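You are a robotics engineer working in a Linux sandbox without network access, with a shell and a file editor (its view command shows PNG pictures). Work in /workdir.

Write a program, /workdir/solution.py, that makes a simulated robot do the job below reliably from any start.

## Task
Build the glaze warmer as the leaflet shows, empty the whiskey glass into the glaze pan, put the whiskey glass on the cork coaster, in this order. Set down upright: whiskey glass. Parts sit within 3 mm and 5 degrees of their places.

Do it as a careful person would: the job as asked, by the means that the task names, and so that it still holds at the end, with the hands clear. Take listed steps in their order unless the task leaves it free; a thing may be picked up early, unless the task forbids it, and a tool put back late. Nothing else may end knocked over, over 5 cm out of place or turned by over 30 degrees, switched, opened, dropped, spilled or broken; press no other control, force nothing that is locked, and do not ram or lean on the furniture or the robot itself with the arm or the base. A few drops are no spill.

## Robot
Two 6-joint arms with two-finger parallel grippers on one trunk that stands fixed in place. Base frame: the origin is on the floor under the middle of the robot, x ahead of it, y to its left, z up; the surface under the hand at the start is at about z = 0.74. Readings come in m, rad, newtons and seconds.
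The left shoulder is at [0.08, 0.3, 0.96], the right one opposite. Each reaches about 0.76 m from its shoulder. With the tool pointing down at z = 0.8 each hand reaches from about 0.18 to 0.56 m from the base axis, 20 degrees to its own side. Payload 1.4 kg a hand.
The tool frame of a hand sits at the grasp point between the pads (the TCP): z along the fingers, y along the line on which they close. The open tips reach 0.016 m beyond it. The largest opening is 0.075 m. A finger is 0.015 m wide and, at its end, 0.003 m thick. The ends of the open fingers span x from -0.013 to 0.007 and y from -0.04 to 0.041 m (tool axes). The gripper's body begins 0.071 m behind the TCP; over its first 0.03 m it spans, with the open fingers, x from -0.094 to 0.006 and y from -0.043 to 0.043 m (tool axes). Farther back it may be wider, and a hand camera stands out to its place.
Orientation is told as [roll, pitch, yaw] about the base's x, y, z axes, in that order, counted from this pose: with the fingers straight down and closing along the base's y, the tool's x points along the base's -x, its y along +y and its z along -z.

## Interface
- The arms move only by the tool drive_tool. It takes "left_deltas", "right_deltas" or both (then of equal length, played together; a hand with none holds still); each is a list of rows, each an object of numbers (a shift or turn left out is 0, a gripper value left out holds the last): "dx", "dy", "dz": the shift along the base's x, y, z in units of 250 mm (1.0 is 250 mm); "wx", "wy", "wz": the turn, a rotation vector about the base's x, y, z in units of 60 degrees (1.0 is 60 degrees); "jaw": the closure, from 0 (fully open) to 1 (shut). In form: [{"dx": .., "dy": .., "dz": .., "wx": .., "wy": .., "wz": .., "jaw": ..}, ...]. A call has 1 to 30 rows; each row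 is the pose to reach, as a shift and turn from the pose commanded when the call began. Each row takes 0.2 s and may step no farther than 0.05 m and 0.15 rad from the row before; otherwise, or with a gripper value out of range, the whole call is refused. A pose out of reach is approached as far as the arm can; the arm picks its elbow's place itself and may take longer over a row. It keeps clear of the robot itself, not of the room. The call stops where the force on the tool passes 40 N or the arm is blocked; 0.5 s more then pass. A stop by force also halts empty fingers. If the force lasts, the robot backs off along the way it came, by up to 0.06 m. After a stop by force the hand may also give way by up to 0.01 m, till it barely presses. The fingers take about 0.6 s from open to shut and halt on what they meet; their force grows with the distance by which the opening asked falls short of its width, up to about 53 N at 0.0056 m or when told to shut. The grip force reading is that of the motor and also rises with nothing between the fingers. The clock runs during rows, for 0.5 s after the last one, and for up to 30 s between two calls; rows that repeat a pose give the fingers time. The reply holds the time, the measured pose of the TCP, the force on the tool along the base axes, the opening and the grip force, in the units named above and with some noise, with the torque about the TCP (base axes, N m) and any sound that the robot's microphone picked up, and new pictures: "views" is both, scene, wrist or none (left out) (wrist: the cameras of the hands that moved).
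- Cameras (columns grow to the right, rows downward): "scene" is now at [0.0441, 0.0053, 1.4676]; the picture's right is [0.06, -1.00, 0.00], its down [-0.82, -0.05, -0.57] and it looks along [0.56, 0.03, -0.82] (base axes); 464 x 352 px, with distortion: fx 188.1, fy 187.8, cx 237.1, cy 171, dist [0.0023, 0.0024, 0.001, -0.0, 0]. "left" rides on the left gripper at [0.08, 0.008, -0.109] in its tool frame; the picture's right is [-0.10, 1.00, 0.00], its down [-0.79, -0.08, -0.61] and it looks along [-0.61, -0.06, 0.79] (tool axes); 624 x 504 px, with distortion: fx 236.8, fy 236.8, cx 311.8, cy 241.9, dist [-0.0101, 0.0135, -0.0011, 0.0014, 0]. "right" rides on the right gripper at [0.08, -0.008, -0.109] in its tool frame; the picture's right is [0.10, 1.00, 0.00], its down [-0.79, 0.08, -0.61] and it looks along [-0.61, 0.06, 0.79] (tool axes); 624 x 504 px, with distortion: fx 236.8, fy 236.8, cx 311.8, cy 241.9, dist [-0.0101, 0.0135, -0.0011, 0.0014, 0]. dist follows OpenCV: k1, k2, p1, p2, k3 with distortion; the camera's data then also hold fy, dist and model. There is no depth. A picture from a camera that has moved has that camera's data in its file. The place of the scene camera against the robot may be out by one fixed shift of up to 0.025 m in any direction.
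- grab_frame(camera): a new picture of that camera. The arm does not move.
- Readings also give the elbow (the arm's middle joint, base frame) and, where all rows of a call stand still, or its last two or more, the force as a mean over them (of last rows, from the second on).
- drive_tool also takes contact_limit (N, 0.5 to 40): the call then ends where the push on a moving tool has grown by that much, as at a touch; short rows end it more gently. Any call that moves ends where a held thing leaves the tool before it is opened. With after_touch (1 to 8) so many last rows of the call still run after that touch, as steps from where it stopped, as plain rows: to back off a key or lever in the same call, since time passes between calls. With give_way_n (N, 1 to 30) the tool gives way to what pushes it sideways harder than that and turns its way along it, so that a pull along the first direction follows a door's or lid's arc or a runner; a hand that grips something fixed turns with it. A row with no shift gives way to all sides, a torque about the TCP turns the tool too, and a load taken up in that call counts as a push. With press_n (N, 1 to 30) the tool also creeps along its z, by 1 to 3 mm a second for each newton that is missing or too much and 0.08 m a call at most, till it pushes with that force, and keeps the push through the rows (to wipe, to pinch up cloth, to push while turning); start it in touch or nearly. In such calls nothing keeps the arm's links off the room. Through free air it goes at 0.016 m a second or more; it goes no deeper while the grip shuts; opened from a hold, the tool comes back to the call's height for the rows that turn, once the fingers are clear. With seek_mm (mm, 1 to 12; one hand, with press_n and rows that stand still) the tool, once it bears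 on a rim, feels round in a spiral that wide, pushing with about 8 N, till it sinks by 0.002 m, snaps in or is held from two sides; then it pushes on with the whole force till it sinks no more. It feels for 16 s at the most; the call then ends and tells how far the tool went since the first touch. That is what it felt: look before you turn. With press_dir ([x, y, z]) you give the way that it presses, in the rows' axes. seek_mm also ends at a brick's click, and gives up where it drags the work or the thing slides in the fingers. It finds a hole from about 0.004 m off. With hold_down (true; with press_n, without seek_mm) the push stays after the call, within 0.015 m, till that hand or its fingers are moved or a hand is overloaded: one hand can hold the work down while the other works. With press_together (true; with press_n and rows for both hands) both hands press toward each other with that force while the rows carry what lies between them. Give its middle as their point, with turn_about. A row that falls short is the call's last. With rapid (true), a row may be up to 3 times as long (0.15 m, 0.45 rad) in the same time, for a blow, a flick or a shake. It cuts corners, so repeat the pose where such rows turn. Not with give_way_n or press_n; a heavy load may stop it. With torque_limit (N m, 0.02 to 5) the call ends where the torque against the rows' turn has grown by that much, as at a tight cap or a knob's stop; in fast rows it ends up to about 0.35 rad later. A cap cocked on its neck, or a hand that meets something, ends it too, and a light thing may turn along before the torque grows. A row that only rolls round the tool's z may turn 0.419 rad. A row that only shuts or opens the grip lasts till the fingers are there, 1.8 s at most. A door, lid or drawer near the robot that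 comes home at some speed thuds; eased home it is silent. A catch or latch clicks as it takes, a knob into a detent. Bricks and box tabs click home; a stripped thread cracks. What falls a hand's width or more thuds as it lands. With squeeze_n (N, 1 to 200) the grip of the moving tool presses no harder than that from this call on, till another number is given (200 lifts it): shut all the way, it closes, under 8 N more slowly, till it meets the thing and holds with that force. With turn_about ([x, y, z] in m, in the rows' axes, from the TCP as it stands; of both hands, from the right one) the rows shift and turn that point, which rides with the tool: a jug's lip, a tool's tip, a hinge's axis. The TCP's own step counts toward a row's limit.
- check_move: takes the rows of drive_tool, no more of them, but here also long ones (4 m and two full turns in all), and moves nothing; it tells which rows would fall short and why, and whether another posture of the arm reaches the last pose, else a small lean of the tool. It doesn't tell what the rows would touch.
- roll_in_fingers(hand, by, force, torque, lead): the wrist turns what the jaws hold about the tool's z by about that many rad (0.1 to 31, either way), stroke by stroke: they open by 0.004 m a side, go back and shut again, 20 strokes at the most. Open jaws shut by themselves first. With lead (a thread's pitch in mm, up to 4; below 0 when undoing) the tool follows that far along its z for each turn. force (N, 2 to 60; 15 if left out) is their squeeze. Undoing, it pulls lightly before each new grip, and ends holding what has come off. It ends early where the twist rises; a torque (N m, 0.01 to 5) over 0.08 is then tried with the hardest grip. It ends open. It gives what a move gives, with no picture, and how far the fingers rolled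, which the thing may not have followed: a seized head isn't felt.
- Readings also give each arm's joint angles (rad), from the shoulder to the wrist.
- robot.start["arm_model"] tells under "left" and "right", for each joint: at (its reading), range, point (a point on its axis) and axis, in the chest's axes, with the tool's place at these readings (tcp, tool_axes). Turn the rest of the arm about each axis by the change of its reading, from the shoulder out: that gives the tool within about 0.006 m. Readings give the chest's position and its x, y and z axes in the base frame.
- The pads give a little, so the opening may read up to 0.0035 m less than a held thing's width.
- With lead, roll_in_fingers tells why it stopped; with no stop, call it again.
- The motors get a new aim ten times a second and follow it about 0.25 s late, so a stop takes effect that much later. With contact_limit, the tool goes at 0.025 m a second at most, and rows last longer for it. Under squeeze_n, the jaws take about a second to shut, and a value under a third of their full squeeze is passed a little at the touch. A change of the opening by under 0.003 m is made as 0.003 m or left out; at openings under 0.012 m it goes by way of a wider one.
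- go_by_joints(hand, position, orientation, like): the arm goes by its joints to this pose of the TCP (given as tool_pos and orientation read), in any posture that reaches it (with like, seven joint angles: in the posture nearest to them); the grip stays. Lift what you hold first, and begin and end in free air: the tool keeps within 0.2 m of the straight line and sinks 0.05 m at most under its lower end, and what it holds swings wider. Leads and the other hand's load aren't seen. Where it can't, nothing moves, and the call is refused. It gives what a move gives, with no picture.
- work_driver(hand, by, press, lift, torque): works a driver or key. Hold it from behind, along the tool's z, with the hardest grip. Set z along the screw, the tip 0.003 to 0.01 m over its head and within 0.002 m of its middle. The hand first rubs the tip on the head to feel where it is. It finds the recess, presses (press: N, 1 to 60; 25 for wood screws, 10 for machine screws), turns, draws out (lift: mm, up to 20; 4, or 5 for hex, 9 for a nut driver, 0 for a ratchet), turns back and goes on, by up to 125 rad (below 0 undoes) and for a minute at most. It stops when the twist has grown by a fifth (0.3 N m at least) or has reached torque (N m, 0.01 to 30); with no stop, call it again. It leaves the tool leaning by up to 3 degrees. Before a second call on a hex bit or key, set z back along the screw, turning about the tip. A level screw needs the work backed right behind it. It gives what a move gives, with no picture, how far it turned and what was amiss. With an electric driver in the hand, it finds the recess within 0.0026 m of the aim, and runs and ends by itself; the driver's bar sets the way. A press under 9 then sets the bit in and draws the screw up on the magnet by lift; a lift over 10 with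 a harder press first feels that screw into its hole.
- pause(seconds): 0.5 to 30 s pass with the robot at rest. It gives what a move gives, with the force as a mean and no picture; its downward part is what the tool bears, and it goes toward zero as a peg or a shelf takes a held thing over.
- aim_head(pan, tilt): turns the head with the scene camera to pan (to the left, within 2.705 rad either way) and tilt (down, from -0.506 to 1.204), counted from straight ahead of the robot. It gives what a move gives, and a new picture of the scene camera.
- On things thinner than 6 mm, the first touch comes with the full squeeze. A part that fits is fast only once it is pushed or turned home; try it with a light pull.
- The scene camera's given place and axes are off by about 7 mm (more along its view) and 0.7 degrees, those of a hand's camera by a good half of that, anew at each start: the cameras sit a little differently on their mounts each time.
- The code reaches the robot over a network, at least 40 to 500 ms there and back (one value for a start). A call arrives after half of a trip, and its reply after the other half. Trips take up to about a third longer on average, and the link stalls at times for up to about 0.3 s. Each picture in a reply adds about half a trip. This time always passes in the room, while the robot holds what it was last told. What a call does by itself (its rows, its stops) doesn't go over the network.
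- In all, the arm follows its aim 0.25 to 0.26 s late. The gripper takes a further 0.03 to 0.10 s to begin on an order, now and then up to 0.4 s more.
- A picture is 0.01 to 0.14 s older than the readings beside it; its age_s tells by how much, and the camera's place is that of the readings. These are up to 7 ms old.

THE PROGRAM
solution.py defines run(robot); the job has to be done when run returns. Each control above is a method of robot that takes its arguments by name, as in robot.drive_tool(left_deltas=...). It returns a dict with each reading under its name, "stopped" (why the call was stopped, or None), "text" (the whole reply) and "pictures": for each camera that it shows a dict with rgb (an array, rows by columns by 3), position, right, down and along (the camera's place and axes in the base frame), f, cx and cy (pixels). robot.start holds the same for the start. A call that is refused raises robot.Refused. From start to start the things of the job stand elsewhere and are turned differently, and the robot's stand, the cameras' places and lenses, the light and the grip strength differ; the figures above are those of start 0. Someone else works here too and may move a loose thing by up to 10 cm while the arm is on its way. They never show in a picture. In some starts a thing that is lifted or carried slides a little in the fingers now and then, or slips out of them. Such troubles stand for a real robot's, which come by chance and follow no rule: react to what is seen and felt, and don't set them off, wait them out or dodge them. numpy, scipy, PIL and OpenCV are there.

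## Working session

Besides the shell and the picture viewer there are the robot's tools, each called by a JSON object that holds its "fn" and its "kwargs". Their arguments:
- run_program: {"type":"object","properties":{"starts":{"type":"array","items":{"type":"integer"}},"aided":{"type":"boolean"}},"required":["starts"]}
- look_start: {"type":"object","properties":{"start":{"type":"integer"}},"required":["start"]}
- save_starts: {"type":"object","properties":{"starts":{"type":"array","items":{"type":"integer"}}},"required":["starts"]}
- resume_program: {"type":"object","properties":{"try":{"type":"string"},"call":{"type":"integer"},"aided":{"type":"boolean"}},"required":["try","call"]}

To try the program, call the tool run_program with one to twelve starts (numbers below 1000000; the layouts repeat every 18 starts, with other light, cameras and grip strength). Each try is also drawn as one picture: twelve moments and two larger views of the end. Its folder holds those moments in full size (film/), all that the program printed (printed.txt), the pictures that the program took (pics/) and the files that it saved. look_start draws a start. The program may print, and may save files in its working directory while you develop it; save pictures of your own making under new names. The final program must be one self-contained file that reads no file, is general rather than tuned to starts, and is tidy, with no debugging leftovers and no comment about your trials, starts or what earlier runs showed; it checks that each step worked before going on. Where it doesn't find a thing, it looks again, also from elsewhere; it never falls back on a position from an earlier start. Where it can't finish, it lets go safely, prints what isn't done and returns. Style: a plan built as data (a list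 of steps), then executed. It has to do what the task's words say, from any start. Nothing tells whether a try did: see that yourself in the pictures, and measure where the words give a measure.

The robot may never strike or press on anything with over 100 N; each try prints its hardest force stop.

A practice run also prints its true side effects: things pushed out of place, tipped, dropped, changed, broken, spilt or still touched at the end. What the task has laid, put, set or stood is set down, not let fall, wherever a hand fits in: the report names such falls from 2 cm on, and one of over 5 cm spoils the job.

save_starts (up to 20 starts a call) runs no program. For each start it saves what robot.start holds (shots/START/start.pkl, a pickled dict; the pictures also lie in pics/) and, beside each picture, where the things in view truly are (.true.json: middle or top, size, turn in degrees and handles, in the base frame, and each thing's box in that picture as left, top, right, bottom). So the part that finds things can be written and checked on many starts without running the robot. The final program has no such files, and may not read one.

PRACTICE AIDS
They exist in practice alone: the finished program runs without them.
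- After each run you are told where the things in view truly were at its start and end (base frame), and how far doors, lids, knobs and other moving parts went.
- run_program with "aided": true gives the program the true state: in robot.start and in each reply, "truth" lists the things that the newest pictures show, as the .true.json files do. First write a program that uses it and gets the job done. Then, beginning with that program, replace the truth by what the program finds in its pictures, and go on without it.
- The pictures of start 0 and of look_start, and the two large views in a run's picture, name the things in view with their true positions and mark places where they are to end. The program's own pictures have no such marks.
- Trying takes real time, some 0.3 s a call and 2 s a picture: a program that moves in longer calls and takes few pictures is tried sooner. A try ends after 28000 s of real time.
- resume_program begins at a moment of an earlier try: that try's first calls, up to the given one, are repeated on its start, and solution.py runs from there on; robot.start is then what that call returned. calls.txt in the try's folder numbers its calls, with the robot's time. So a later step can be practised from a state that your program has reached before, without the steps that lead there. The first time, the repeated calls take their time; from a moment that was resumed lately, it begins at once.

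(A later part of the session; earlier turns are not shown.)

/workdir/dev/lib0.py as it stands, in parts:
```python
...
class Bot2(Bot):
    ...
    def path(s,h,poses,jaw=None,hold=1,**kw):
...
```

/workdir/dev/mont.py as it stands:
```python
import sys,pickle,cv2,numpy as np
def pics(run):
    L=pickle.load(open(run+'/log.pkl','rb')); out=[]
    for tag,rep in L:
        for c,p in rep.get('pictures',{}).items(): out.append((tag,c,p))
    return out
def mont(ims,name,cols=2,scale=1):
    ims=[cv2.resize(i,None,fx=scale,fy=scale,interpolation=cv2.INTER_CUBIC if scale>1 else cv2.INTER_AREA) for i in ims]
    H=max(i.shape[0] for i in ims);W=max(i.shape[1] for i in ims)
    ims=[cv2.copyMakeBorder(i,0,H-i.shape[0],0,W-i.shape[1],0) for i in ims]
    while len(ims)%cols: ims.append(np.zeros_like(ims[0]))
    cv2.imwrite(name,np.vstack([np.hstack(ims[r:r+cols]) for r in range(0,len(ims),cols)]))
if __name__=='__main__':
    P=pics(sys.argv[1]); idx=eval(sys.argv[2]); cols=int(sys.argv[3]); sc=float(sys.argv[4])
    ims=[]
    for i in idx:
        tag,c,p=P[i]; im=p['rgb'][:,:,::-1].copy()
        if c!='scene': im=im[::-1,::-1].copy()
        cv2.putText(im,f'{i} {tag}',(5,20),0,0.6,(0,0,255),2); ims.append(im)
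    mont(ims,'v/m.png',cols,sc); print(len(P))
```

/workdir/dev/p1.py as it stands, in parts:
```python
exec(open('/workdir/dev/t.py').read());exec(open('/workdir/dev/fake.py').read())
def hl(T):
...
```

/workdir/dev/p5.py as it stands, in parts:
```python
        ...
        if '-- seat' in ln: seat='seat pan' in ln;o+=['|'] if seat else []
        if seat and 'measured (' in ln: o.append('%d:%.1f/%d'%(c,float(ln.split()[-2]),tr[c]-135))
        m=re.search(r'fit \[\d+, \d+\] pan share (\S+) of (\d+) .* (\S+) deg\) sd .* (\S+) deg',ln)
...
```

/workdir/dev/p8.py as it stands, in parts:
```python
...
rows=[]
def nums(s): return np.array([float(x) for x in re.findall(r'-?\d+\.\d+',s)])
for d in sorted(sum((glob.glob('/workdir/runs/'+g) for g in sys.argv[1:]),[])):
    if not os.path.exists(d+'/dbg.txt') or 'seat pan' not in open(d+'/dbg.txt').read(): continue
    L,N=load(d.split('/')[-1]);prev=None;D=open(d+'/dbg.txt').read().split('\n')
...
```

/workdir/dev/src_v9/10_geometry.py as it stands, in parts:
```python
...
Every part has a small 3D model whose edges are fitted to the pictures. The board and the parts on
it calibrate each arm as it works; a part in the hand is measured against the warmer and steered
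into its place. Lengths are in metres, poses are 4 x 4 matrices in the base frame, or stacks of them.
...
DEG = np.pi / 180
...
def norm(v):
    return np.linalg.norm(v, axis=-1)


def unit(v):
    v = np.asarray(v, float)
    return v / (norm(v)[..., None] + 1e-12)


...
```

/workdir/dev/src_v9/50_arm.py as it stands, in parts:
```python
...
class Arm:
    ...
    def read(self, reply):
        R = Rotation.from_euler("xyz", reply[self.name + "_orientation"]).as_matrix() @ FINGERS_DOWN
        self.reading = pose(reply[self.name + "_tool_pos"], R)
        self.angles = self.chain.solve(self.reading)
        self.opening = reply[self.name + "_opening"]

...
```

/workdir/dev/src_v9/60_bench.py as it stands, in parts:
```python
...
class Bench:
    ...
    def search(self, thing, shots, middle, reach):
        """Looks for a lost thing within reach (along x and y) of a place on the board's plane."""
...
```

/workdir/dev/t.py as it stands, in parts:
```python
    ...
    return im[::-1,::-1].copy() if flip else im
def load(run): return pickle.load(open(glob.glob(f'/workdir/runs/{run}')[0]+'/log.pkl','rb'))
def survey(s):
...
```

```bash
cd /workdir; cat > dev/p10.py <<'EOF'
# pan: in-hand offset before release, estimate after, truth; shifts in the frame (radial out at the fingers, tangential)
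exec(open('/workdir/dev/t.py').read())
import re
num=lambda s:np.array([float(v) for v in re.findall(r'-?\d+\.\d',s)])
for pat in sys.argv[1:]:
  for d in sorted(glob.glob('/workdir/runs/'+pat)):
    if not os.path.exists(d+'/dbg.txt'): continue
    T=open(d+'/dbg.txt').read().split('\n');L=None;seat=False
    for i,ln in enumerate(T):
        if '-- seat' in ln: seat='seat pan' in ln;hand=ln.split()[4];cor=0
        if not seat: continue
        if 'measured (' in ln: meas=last=num(ln.split('measured')[1]);cor=0
        if ' ease ' in ln and 'mm' in ln: last=num(ln[ln.index(') (')+2:].split('F')[0]);cor+=1;F=num(ln.split('F')[1])
        if ' fingers ' in ln:
            seat=False;c=int(ln[1:ln.index(']')]);L=L or load(d.split('/')[-1])[0]
            fit=[l for l in T[i:i+12] if re.search(r'fit \[\d+(, \d+)?\] pan',l)]
            if not fit: continue
            tw=num(fit[0].split('(')[1]);c2=int(fit[0][1:fit[0].index(']')])
            tr={}
            for r in L[:c2+1]:
                for t in r[2].get('truth',[]): tr[t['name'].split()[-1]]=t
            p=tr['pan'];e=(np.array(p['centre'][:2])-.0445*np.array([np.cos(p['yaw']*DEG),np.sin(p['yaw']*DEG)])-tr['base']['centre'][:2])*1e3
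            rad=unit(np.array(L[c][2][hand+'_tool_pos'][:2])-tr['base']['centre'][:2]);R=np.array([rad,[-rad[1],rad[0]]])
            f=lambda v:'%4.1f %4.1f'%tuple(R@v[:2])
            print(d[-8:],hand[0],'side %4.0f'%(np.arctan2(rad[1],rad[0])/DEG),'n',cor,'| meas',f(meas),'| last',f(last),'z %4.1f tilt'%last[2],f(last[3:]),'| shift',f(tw),'%4.1f'%tw[2],'| est',f(last+tw),'| true',f(e))
EOF
export OMP_NUM_THREADS=1; grep -c "import os" dev/t.py; sed -i '2i import os' dev/p10.py; timeout 500 python3 dev/p10.py "02[2348]*"
```

```text
0
start198 l side   90 n 2 | meas  1.1  1.3 | last  0.4 -0.1 z -0.8 tilt  0.3 -0.1 | shift -0.1  0.3  0.4 | est  0.3  0.2 | true -0.5  0.5
start201 l side -179 n 3 | meas -1.2  0.4 | last -0.6  0.7 z  0.9 tilt  0.8  1.3 | shift -0.3  2.3 -0.9 | est -0.9  3.0 | true -0.5  3.0
start201 r side  159 n 0 | meas  0.7  0.5 | last  0.7  0.5 z  0.2 tilt  0.1  0.1 | shift  0.8 -0.8 -0.6 | est  1.5 -0.3 | true  1.3 -0.7
start205 l side -130 n 3 | meas -0.8 -1.2 | last  0.3 -0.9 z  0.7 tilt -0.4  0.5 | shift -1.0  1.5 -0.4 | est -0.7  0.6 | true -0.7  0.7
start206 r side -127 n 0 | meas  0.7  0.1 | last  0.7  0.1 z  0.6 tilt -0.2  0.6 | shift -0.1  1.4 -0.7 | est  0.6  1.6 | true  0.9  1.2
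start207 l side  114 n 0 | meas -0.8  0.5 | last -0.8  0.5 z  1.1 tilt -0.4  0.2 | shift  0.2  0.4 -0.9 | est -0.6  0.8 | true 188.3 -53.5
start207 r side  168 n 0 | meas  0.6  0.6 | last  0.6  0.6 z -0.1 tilt -0.3  0.3 | shift -0.2 -0.4 -0.4 | est  0.4  0.3 | true  1.0  0.1
start208 l side   94 n 0 | meas -0.3 -0.4 | last -0.3 -0.4 z  0.1 tilt -0.5  0.4 | shift -0.1  0.1 -0.2 | est -0.4 -0.3 | true -1.5 -0.4
start209 l side -176 n 2 | meas  0.8 -0.5 | last  0.7 -0.0 z  0.5 tilt  0.2  0.7 | shift  0.4 -1.1 -1.0 | est  1.1 -1.2 | true  0.5 -0.6
start214 l side   97 n 1 | meas  0.6  0.8 | last -0.2  0.6 z  0.1 tilt -0.3  0.1 | shift  0.4  1.0  0.2 | est  0.2  1.6 | true -0.3  1.6
start198 l side   78 n 0 | meas  0.3  1.0 | last -0.4  0.5 z  0.1 tilt -0.3  0.0 | shift -0.4 -0.2  0.1 | est -0.8  0.3 | true 199.1 13.5
start198 l side -138 n 0 | meas -0.1  0.5 | last -0.1  0.5 z  0.4 tilt  0.4  0.4 | shift  0.4  0.7 -0.6 | est  0.3  1.2 | true  0.9  1.3
start198 l side   91 n 3 | meas  0.7  0.7 | last  0.7  0.4 z -0.5 tilt  0.0  0.1 | shift  0.7 -0.1 -0.1 | est  1.4  0.3 | true  0.5  0.5
start204 l side   98 n 0 | meas  0.0  0.0 | last  0.0  0.0 z  0.2 tilt  0.1  0.4 | shift  0.0  0.0 -0.3 | est  0.0  0.0 | true  0.1 -0.0
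start205 l side -131 n 3 | meas -2.0 -0.4 | last -0.6  0.1 z  1.8 tilt  0.3  0.6 | shift -1.1  2.0 -1.4 | est -1.7  2.1 | true -1.1  2.9
start205 r side  163 n 0 | meas -0.1  0.4 | last -0.1  0.4 z  0.6 tilt -0.1  0.4 | shift  0.3 -0.2 -1.2 | est  0.2  0.2 | true  0.4  0.6
start209 l side -177 n 1 | meas -0.7 -0.8 | last  0.0  0.4 z  1.2 tilt  0.5  0.9 | shift -0.7 -1.2 -1.8 | est -0.6 -0.8 | true -0.9  0.1
start210 r side -132 n 2 | meas  1.2  0.1 | last  0.2  0.1 z -0.4 tilt  0.1  0.1 | shift  0.6  0.5 -0.2 | est  0.8  0.6 | true  0.0  0.7
start211 r side -132 n 0 | meas  0.3 -0.2 | last  0.3 -0.2 z  0.4 tilt -0.2  0.4 | shift  0.1  1.3 -0.9 | est  0.4  1.2 | true  0.0  1.4
start212 l side   99 n 3 | meas  1.2 -1.7 | last -0.0  0.5 z -1.8 tilt -0.1  0.2 | shift  0.4 -0.4  0.7 | est  0.4  0.1 | true  0.7  0.4
start213 l side -136 n 0 | meas -0.8 -0.2 | last -0.8 -0.2 z  1.5 tilt  0.8  0.7 | shift -0.2  1.6 -1.4 | est -1.0  1.4 | true -1.2  1.3
start215 l side  171 n 1 | meas -1.0 -0.5 | last -0.5  0.2 z -0.5 tilt  0.1  0.1 | shift  0.9 -0.4  0.2 | est  0.3 -0.2 | true  0.5  0.5
start217 r side   95 n 3 | meas -1.4  0.9 | last -0.3 -1.0 z  1.1 tilt -0.6  0.4 | shift -1.2 -1.5 -1.2 | est -1.5 -2.5 | true -1.7 -2.3
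start217 r side -117 n 0 | meas  0.4  0.2 | last  0.4  0.2 z  0.4 tilt  0.1  0.3 | shift  0.7  0.6 -1.0 | est  1.2  0.8 | true  1.1  1.1
start218 r side   98 n 3 | meas -1.5  0.6 | last -0.8  0.1 z  1.7 tilt -1.1  1.0 | shift -1.1 -1.4 -1.7 | est -1.9 -1.3 | true -1.6 -1.3
start218 r side  -95 n 3 | meas -0.8 -1.3 | last -0.0 -0.9 z  0.7 tilt -0.1  0.4 | shift -0.4  0.3 -1.2 | est -0.5 -0.6 | true -0.5 -0.6
start220 r side -132 n 2 | meas  0.3  1.0 | last -0.4 -0.1 z  0.3 tilt  0.2  0.6 | shift  0.7  2.1 -0.6 | est  0.3  2.0 | true  0.1  2.1
start222 l side   96 n 1 | meas  0.9 -0.3 | last  0.5 -0.5 z -0.9 tilt  0.3 -0.1 | shift -0.6 -0.4  0.3 | est -0.2 -0.9 | true -0.0 -1.0
start223 l side -136 n 0 | meas -0.6 -0.0 | last -0.6 -0.0 z  1.6 tilt  0.2  0.5 | shift  1.9  0.4 -1.3 | est  1.3  0.4 | true  1.5  1.4
start231 l side -131 n 3 | meas  0.3 -2.0 | last  0.6 -0.2 z  0.1 tilt -0.2  0.4 | shift -0.4  1.0 -0.1 | est  0.1  0.8 | true  0.0  1.4
tart1000 l side   95 n 0 | meas -0.5  0.5 | last -0.5  0.5 z  0.1 tilt -0.9  0.7 | shift -0.7  0.5 -0.2 | est -1.1  1.0 | true -1.4  0.6
tart1001 l side -180 n 0 | meas  0.5 -0.2 | last  0.5 -0.2 z  1.2 tilt  0.4  0.5 | shift -0.1  2.2 -1.2 | est  0.4  2.0 | true  0.7  2.5
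start232 l side   96 n 3 | meas  1.9 -0.5 | last  0.8 -0.4 z -0.5 tilt -0.7  0.4 | shift -0.5  0.1  0.1 | est  0.3 -0.3 | true  0.6  0.5
start233 l side  171 n 3 | meas -0.9 -2.3 | last -0.5 -0.9 z -0.4 tilt -0.5  0.3 | shift  0.7 -0.6 -0.0 | est  0.2 -1.5 | true  0.6 -0.4
start234 l side   88 n 3 | meas  1.5  1.4 | last  1.1  0.2 z -0.5 tilt  0.1  0.1 | shift -0.6 -0.1 -0.4 | est  0.5  0.1 | true -0.0  0.1
start235 r side -138 n 1 | meas  0.8  0.5 | last  0.5  0.5 z  1.3 tilt  0.6  0.7 | shift -0.1  1.8 -2.1 | est  0.4  2.3 | true  0.5  2.1
start235 r side -114 n 3 | meas  2.3 -0.4 | last  0.8 -0.5 z -0.4 tilt -0.4 -0.2 | shift  0.8  1.3 -0.7 | est  1.6  0.8 | true  1.6  0.1
start237 l side  172 n 3 | meas -1.4 -1.0 | last -1.4 -0.0 z  1.3 tilt  0.6  0.9 | shift -0.7 -0.5 -1.5 | est -2.1 -0.5 | true -1.4 -0.7
start237 r side  163 n 0 | meas -0.2  0.3 | last -0.2  0.3 z  0.7 tilt -0.3  0.2 | shift  0.6 -0.7 -1.6 | est  0.5 -0.5 | true  1.3 -0.8
start243 l side  114 n 0 | meas  0.2 -1.1 | last  0.2 -1.1 z  1.1 tilt -0.5  0.0 | shift  0.2  0.5 -0.7 | est  0.4 -0.5 | true 189.1 -54.3
start243 r side  -52 n 3 | meas -0.2 -2.2 | last -0.3 -0.5 z  0.1 tilt -0.4  0.4 | shift  0.6  0.7 -0.3 | est  0.3  0.2 | true  0.7  0.1
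```

```bash
cd /workdir; python3 - <<'EOF'
s=open('/workdir/dev/p10.py').read()
s=s.replace("cor=0\n        if ' ease","cor=0;cm=int(ln[1:ln.index(']')])\n        if ' ease")
s=s.replace("            tr={}\n","""            def true_at(c):
                tr={}
                for r in L[:c+1]:
                    for t in r[2].get('truth',[]): tr[t['name'].split()[-1]]=t
                p=tr['pan'];return (np.array(p['centre'][:2])-.0445*np.array([np.cos(p['yaw']*DEG),np.sin(p['yaw']*DEG)])-tr['base']['centre'][:2])*1e3,p['yaw'],p['tilt']
            tr={}
""")
s=s[:s.index("            print(d[-8:]")]+"""            if norm(e)<20 and norm(tw[:2])>1.2: print(d[-8:],hand[0],'side %4.0f'%(np.arctan2(rad[1],rad[0])/DEG),'n',cor,'| meas',f(meas),'yaw %4.1f'%meas[5],'true',f(true_at(cm)[0]),true_at(cm)[1:],'| last',f(last),'true',f(true_at(c-1)[0]),'| open true',f(true_at(c)[0]),'| up',f(true_at(c+1)[0]),'| est',f(last+tw),'true',f(e),p['yaw'])
"""
open('/workdir/dev/p11.py','w').write(s)
EOF
export OMP_NUM_THREADS=1; timeout 500 python3 dev/p11.py "02[2348]*"
```

```text
start201 l side -179 n 3 | meas -1.2  0.4 yaw -0.9 true -0.6  2.0 (141.0, 1) | last -0.6  0.7 true  0.4  2.0 | open true -0.5  3.0 | up -0.5  3.0 | est -0.9  3.0 true -0.5  3.0 141.0
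start205 l side -130 n 3 | meas -0.8 -1.2 yaw -0.0 true -0.1 -0.0 (136.0, 1) | last  0.3 -0.9 true  0.0  1.4 | open true -0.7  0.7 | up -0.7  0.7 | est -0.7  0.6 true -0.7  0.7 136.0
start206 r side -127 n 0 | meas  0.7  0.1 yaw -0.9 true  0.9  1.2 (135.0, 1) | last  0.7  0.1 true  0.9  1.2 | open true  0.9  1.2 | up  0.9  1.2 | est  0.6  1.6 true  0.9  1.2 135.0
start209 l side -176 n 2 | meas  0.8 -0.5 yaw -1.1 true  2.0 -1.1 (134.0, 1) | last  0.7 -0.0 true  0.4 -1.6 | open true  0.5 -0.6 | up  0.5 -0.6 | est  1.1 -1.2 true  0.5 -0.6 135.0
start205 l side -131 n 3 | meas -2.0 -0.4 yaw  1.0 true  0.2  1.4 (134.0, 1) | last -0.6  0.1 true  0.2  1.4 | open true -1.1  2.9 | up -1.1  2.9 | est -1.7  2.1 true -1.1  2.9 134.0
start209 l side -177 n 1 | meas -0.7 -0.8 yaw -1.0 true -1.0 -0.9 (134.0, 1) | last  0.0  0.4 true -1.5 -1.5 | open true -0.9  0.1 | up -0.9  0.1 | est -0.6 -0.8 true -0.9  0.1 134.0
start211 r side -132 n 0 | meas  0.3 -0.2 yaw -0.1 true  0.7  0.6 (136.0, 0) | last  0.3 -0.2 true  0.7  0.6 | open true  0.0  1.4 | up  0.0  1.4 | est  0.4  1.2 true  0.0  1.4 136.0
start213 l side -136 n 0 | meas -0.8 -0.2 yaw -0.3 true  0.2 -0.1 (132.0, 2) | last -0.8 -0.2 true  0.2 -0.1 | open true -1.2  1.3 | up -1.2  1.3 | est -1.0  1.4 true -1.2  1.3 132.0
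start217 r side   95 n 3 | meas -1.4  0.9 yaw -0.3 true -1.4  0.7 (135.0, 1) | last -0.3 -1.0 true -0.7 -2.4 | open true -1.7 -2.3 | up -1.7 -2.3 | est -1.5 -2.5 true -1.7 -2.3 135.0
start218 r side   98 n 3 | meas -1.5  0.6 yaw  0.2 true -0.9  0.1 (136.0, 1) | last -0.8  0.1 true -1.5 -0.3 | open true -1.6 -1.3 | up -1.6 -1.3 | est -1.9 -1.3 true -1.6 -1.3 135.0
start220 r side -132 n 2 | meas  0.3  1.0 yaw -0.1 true -0.0  1.4 (136.0, 1) | last -0.4 -0.1 true -0.0  1.4 | open true  0.1  2.1 | up  0.1  2.1 | est  0.3  2.0 true  0.1  2.1 135.0
start223 l side -136 n 0 | meas -0.6 -0.0 yaw -0.2 true  2.2 -0.7 (134.0, 2) | last -0.6 -0.0 true  2.2 -0.7 | open true  1.5  1.4 | up  1.5  1.4 | est  1.3  0.4 true  1.5  1.4 134.0
tart1001 l side -180 n 0 | meas  0.5 -0.2 yaw -0.6 true  1.7  0.5 (133.0, 2) | last  0.5 -0.2 true  1.7  0.5 | open true  0.7  2.5 | up  0.7  2.5 | est  0.4  2.0 true  0.7  2.5 133.0
start235 r side -138 n 1 | meas  0.8  0.5 yaw  0.1 true  0.6  0.7 (136.0, 1) | last  0.5  0.5 true  0.6  0.7 | open true  0.5  2.1 | up  0.5  2.1 | est  0.4  2.3 true  0.5  2.1 136.0
start235 r side -114 n 3 | meas  2.3 -0.4 yaw  0.1 true  2.9 -0.4 (135.0, 1) | last  0.8 -0.5 true  1.6  0.1 | open true  1.6  0.1 | up  1.6  0.1 | est  1.6  0.8 true  1.6  0.1 135.0
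```

```bash
cd /workdir && md5sum solution.py dev/final_v1.py && wc -l solution.py && python3 -c "import ast;ast.parse(open('solution.py').read());print('parses')" && grep -n "open(\|truth\|pickle\|imwrite\|np.save\|np.load" solution.py | head; ls; cat dev/ends.py
```

```text
662e6aa2147c8df09dea073c63cb0208  solution.py
662e6aa2147c8df09dea073c63cb0208  dev/final_v1.py
2201 solution.py
parses
__pycache__
build.sh
dev
pics
runs
shots
solution.py
src
start0
v
# montage of the last pour-side view of each try: python3 dev/ends.py RUNPREFIX
import sys,glob,cv2,numpy as np
ims=[]
for d in sorted(glob.glob('/workdir/runs/'+sys.argv[1]+'*')):
    im=cv2.imread(sorted(glob.glob(d+'/film/*.png'))[-1]);h,w=im.shape[:2]
    r=(im[...,2].astype(int)-2*im[...,1]>25)&(im[...,2]>80);r[:h//4]=0
    ys,xs=np.nonzero(r);cx,cy=int(np.median(xs)),int(np.median(ys));s=int(w*.11)
    c=cv2.resize(im[max(cy-s*2//3,0):cy+s*4//3,max(cx-s-s//3,0):cx+s-s//3],(330,330),interpolation=cv2.INTER_CUBIC)
    cv2.putText(c,d.split('start')[-1],(5,22),0,.7,(0,255,0),2);ims.append(c)
while len(ims)%4: ims.append(0*ims[0])
cv2.imwrite('/workdir/v/m.png',np.vstack([np.hstack(ims[i:i+4]) for i in range(0,len(ims),4)]))
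```

```bash
cd /workdir && sed -n 1,60p solution.py; cat src/90_plan.py
```

```text
"""Builds the glaze warmer, empties the whiskey glass into its pan and sets the glass on the coaster.

Every part has a small 3D model whose edges are fitted to the pictures. The board and the parts on
it calibrate each arm as it works; a part in the hand is measured against the warmer and steered
into its place. Lengths are in metres, poses are 4 x 4 matrices in the base frame, or stacks of them.
"""
import itertools
from collections import defaultdict, namedtuple
from contextlib import suppress

import cv2
import numpy as np
from scipy.spatial.transform import Rotation

# ------------------------------------------------------------------------------------------ poses

X_AXIS, Y_AXIS, UP = np.eye(3)
DEG = np.pi / 180
FINGERS_DOWN = np.diag([-1.0, 1.0, -1.0])
inverse = np.linalg.inv


def norm(v):
    return np.linalg.norm(v, axis=-1)


def unit(v):
    v = np.asarray(v, float)
    return v / (norm(v)[..., None] + 1e-12)


def wrap(angle):
    return (angle + np.pi) % (2 * np.pi) - np.pi


def times(amounts, vector):
    return np.asarray(amounts, float)[..., None] * vector


def turn(vector):
    vector = np.asarray(vector, float)
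    return Rotation.from_rotvec(vector.reshape(-1, 3)).as_matrix().reshape(vector.shape + (3,))


def turn_vector(R):
    return Rotation.from_matrix(R.reshape(-1, 3, 3)).as_rotvec().reshape(R.shape[:-1])


def pose(position=(0, 0, 0), R=np.eye(3)):
    T = np.zeros(np.broadcast_shapes(np.shape(position)[:-1], R.shape[:-2]) + (4, 4))
    T[..., :3, :3], T[..., :3, 3], T[..., 3, 3] = R, position, 1
    return T


def origin(T):
    return T[..., :3, 3]


def axes(T):
    return T[..., :3, :3]
# ------------------------------------------------------------------------------------------- plan

def place_on(support, at, turns, depth=0.0, tolerance=0.003):
    return Place(support, spun(pose(at), turns), depth, tolerance)


Step = namedtuple("Step", "text action things place needed", defaults=(None, True))
ANY_TURN = range(0, 360, 10)
PLATE_Z = BASE_HEIGHT + FRAME_HEIGHT
ON_COASTER = place_on("coaster", UP * COASTER_HEIGHT, ANY_TURN, tolerance=0.008)

PLAN = [
    Step("put the fuel can into the recess of the base", Handler.put, ["can"],
         place_on("base", UP * (BASE_HEIGHT - RECESS_DEPTH), ANY_TURN, RECESS_DEPTH)),
    Step("stand a side frame in the left holes", Handler.put, FRAMES,
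         Place("base", FRAME_SLOTS[0] @ FLIPS, PEG_LENGTH, 0.003)),
    Step("stand a side frame in the right holes", Handler.put, FRAMES,
         Place("base", FRAME_SLOTS[1] @ FLIPS, PEG_LENGTH, 0.003)),
    Step("lay the top plate on the frames' pegs", Handler.put, ["plate"],
         place_on("base", UP * PLATE_Z, (0, 180), PEG_LENGTH)),
    Step("set the pan between the plate's pins, handle to the near left", Handler.put, ["pan"],
         place_on("base", UP * (PLATE_Z + PLATE_THICKNESS), [135], PEG_LENGTH, 0.0021)),
    Step("see that the coaster lies level", Handler.level, ["coaster"], needed=False),
    Step("empty the whiskey glass into the pan", Handler.empty, ["glass"], ON_COASTER),
    Step("set the whiskey glass on the coaster", Handler.put, ["glass"], ON_COASTER),
]
ATTEMPTS = 8


def carry_out(handler, step):
    """Tries a step until it has worked; tells whether it did."""
    for _ in range(ATTEMPTS):
        try:
            handler.recover()
            step.action(handler, handler.choose(step.things, step.place), step.place)
            return True
        except Trouble as trouble:
            print(f"Trouble trying to {step.text}: {trouble}")
    return False


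def run(robot):
    handler, steps = Handler(robot), list(PLAN)
    try:
        handler.get_ready()
    except Trouble as trouble:
        print("Cannot begin:", trouble)
    else:
        while steps and (carry_out(handler, steps[0]) or not steps[0].needed):
            steps.pop(0)
        for arm in handler.arms:
            try:
                handler.withdraw(arm)
            except Trouble as trouble:
                print(f"Trouble clearing the {arm.name} hand: {trouble}")
    for step in steps:
        print("Not done:", step.text)
```

```bash
cd /workdir && ls -d runs/026* && d=$(ls -d runs/026* | head -1) && ls $d $d/film | head -50; for d in runs/026*; do echo "== $d"; cat $d/printed.txt; done
```

```text
runs/026_start1000
runs/026_start1001
runs/026_start1002
runs/026_start1003
runs/026_start1004
runs/026_start1005
runs/026_start1006
runs/026_start1007
runs/026_start1008
runs/026_start1009
runs/026_start1010
runs/026_start1011
runs/026_start1000:
calls.txt
film
film.png
pics
printed.txt
solution.py

runs/026_start1000/film:
00_0s.png
01_28s.png
02_72s.png
03_97s.png
04_124s.png
05_160s.png
06_220s.png
07_278s.png
08_347s.png
09_433s.png
10_572s.png
11_674s.png
== runs/026_start1000
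Trouble trying to lay the top plate on the frames' pegs: the plate does not go into its place
== runs/026_start1001
Trouble trying to stand a side frame in the left holes: no longer in place: near frame
Trouble trying to stand a side frame in the left holes: no longer in place: near frame
Trouble trying to empty the whiskey glass into the pan: the right hand was stopped: stopped in row 10 (right hand): the held thing left the tool; the commanded pose is now the measured one
Trouble trying to empty the whiskey glass into the pan: not found: glass
Trouble trying to empty the whiskey glass into the pan: not found: glass
Trouble trying to empty the whiskey glass into the pan: not found: glass
Trouble trying to empty the whiskey glass into the pan: not found: glass
Trouble trying to empty the whiskey glass into the pan: not found: glass
Trouble trying to empty the whiskey glass into the pan: not found: glass
Trouble trying to empty the whiskey glass into the pan: not found: glass
Not done: empty the whiskey glass into the pan
Not done: set the whiskey glass on the coaster
== runs/026_start1002
== runs/026_start1003
Trouble trying to set the pan between the plate's pins, handle to the near left: the pan sits off its place
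== runs/026_start1004
== runs/026_start1005
Trouble trying to stand a side frame in the right holes: the right hand was stopped: stopped in row 17 (right hand): the held thing left the tool; the commanded pose is now the measured one
== runs/026_start1006
Trouble trying to stand a side frame in the left holes: no longer in place: pan
== runs/026_start1007
== runs/026_start1008
Trouble trying to put the fuel can into the recess of the base: the fingers have missed the can
Trouble trying to stand a side frame in the right holes: the right hand was stopped: stopped in row 10 (right hand): the held thing left the tool; the commanded pose is now the measured one
Trouble trying to set the pan between the plate's pins, handle to the near left: the left hand was stopped: stopped in row 11 (left hand): the held thing left the tool; the commanded pose is now the measured one
== runs/026_start1009
== runs/026_start1010
== runs/026_start1011
```

```bash
cd /workdir && for d in runs/026*; do cmp -s $d/solution.py solution.py && echo -n "same " || echo -n "DIFF "; done; echo; python3 - <<'E'
import cv2,glob
for f in ['runs/026_start1002/film.png',sorted(glob.glob('runs/026_start1002/film/*.png'))[-1]]:
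    print(f,cv2.imread(f).shape)
E
```

```text
same same same same same same same same same same same same 
runs/026_start1002/film.png (1000, 1280, 3)
runs/026_start1002/film/11_584s.png (400, 640, 3)
```

View /workdir/runs/026_start1002/film.png

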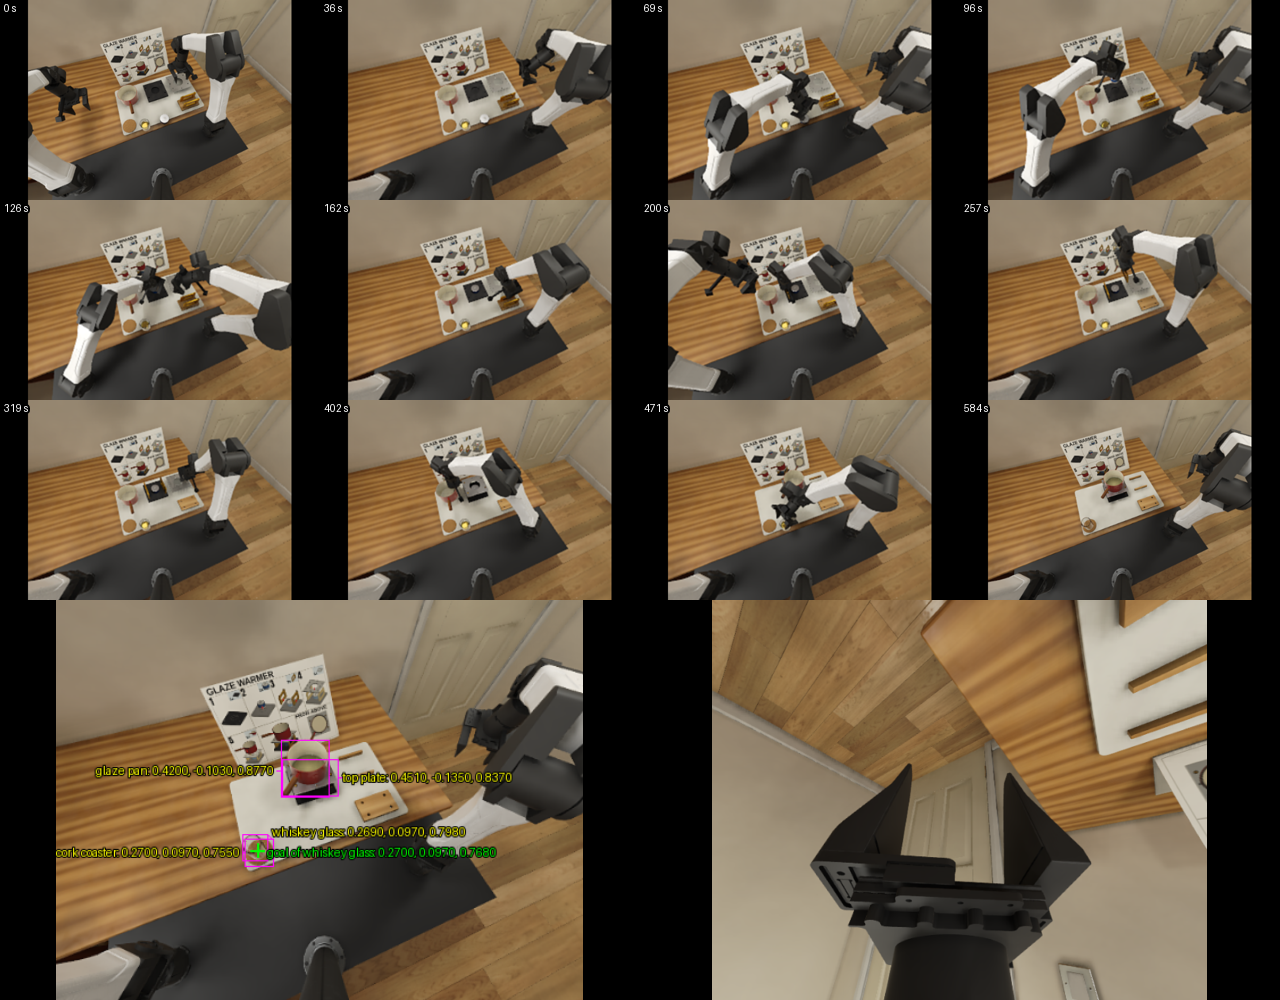

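```bash
cd /workdir && python3 - <<'E'
import cv2,glob,numpy as np
ims=[]
for d in sorted(glob.glob('runs/026*')):
    big=cv2.imread(d+'/film.png')[600:1000,0:640]
    m=(big[...,0]>200)&(big[...,2]>200)&(big[...,1]<70)
    ys,xs=np.nonzero(m);cx,cy=(xs.min()+xs.max())//2,(ys.min()+ys.max())//2
    im=cv2.imread(sorted(glob.glob(d+'/film/*.png'))[-1]);s=95
    im=cv2.copyMakeBorder(im,s,s,s,s,cv2.BORDER_CONSTANT)
    c=cv2.resize(im[cy:cy+2*s,cx:cx+2*s],(480,480),interpolation=cv2.INTER_CUBIC)
    cv2.putText(c,d.split('start')[-1],(5,22),0,.7,(0,255,0),2);ims.append(c)
cv2.imwrite('v/m1.png',np.vstack([np.hstack(ims[i:i+3]) for i in (0,3)]))
cv2.imwrite('v/m2.png',np.vstack([np.hstack(ims[i:i+3]) for i in (6,9)]))
E
```

```text
(no output)
```

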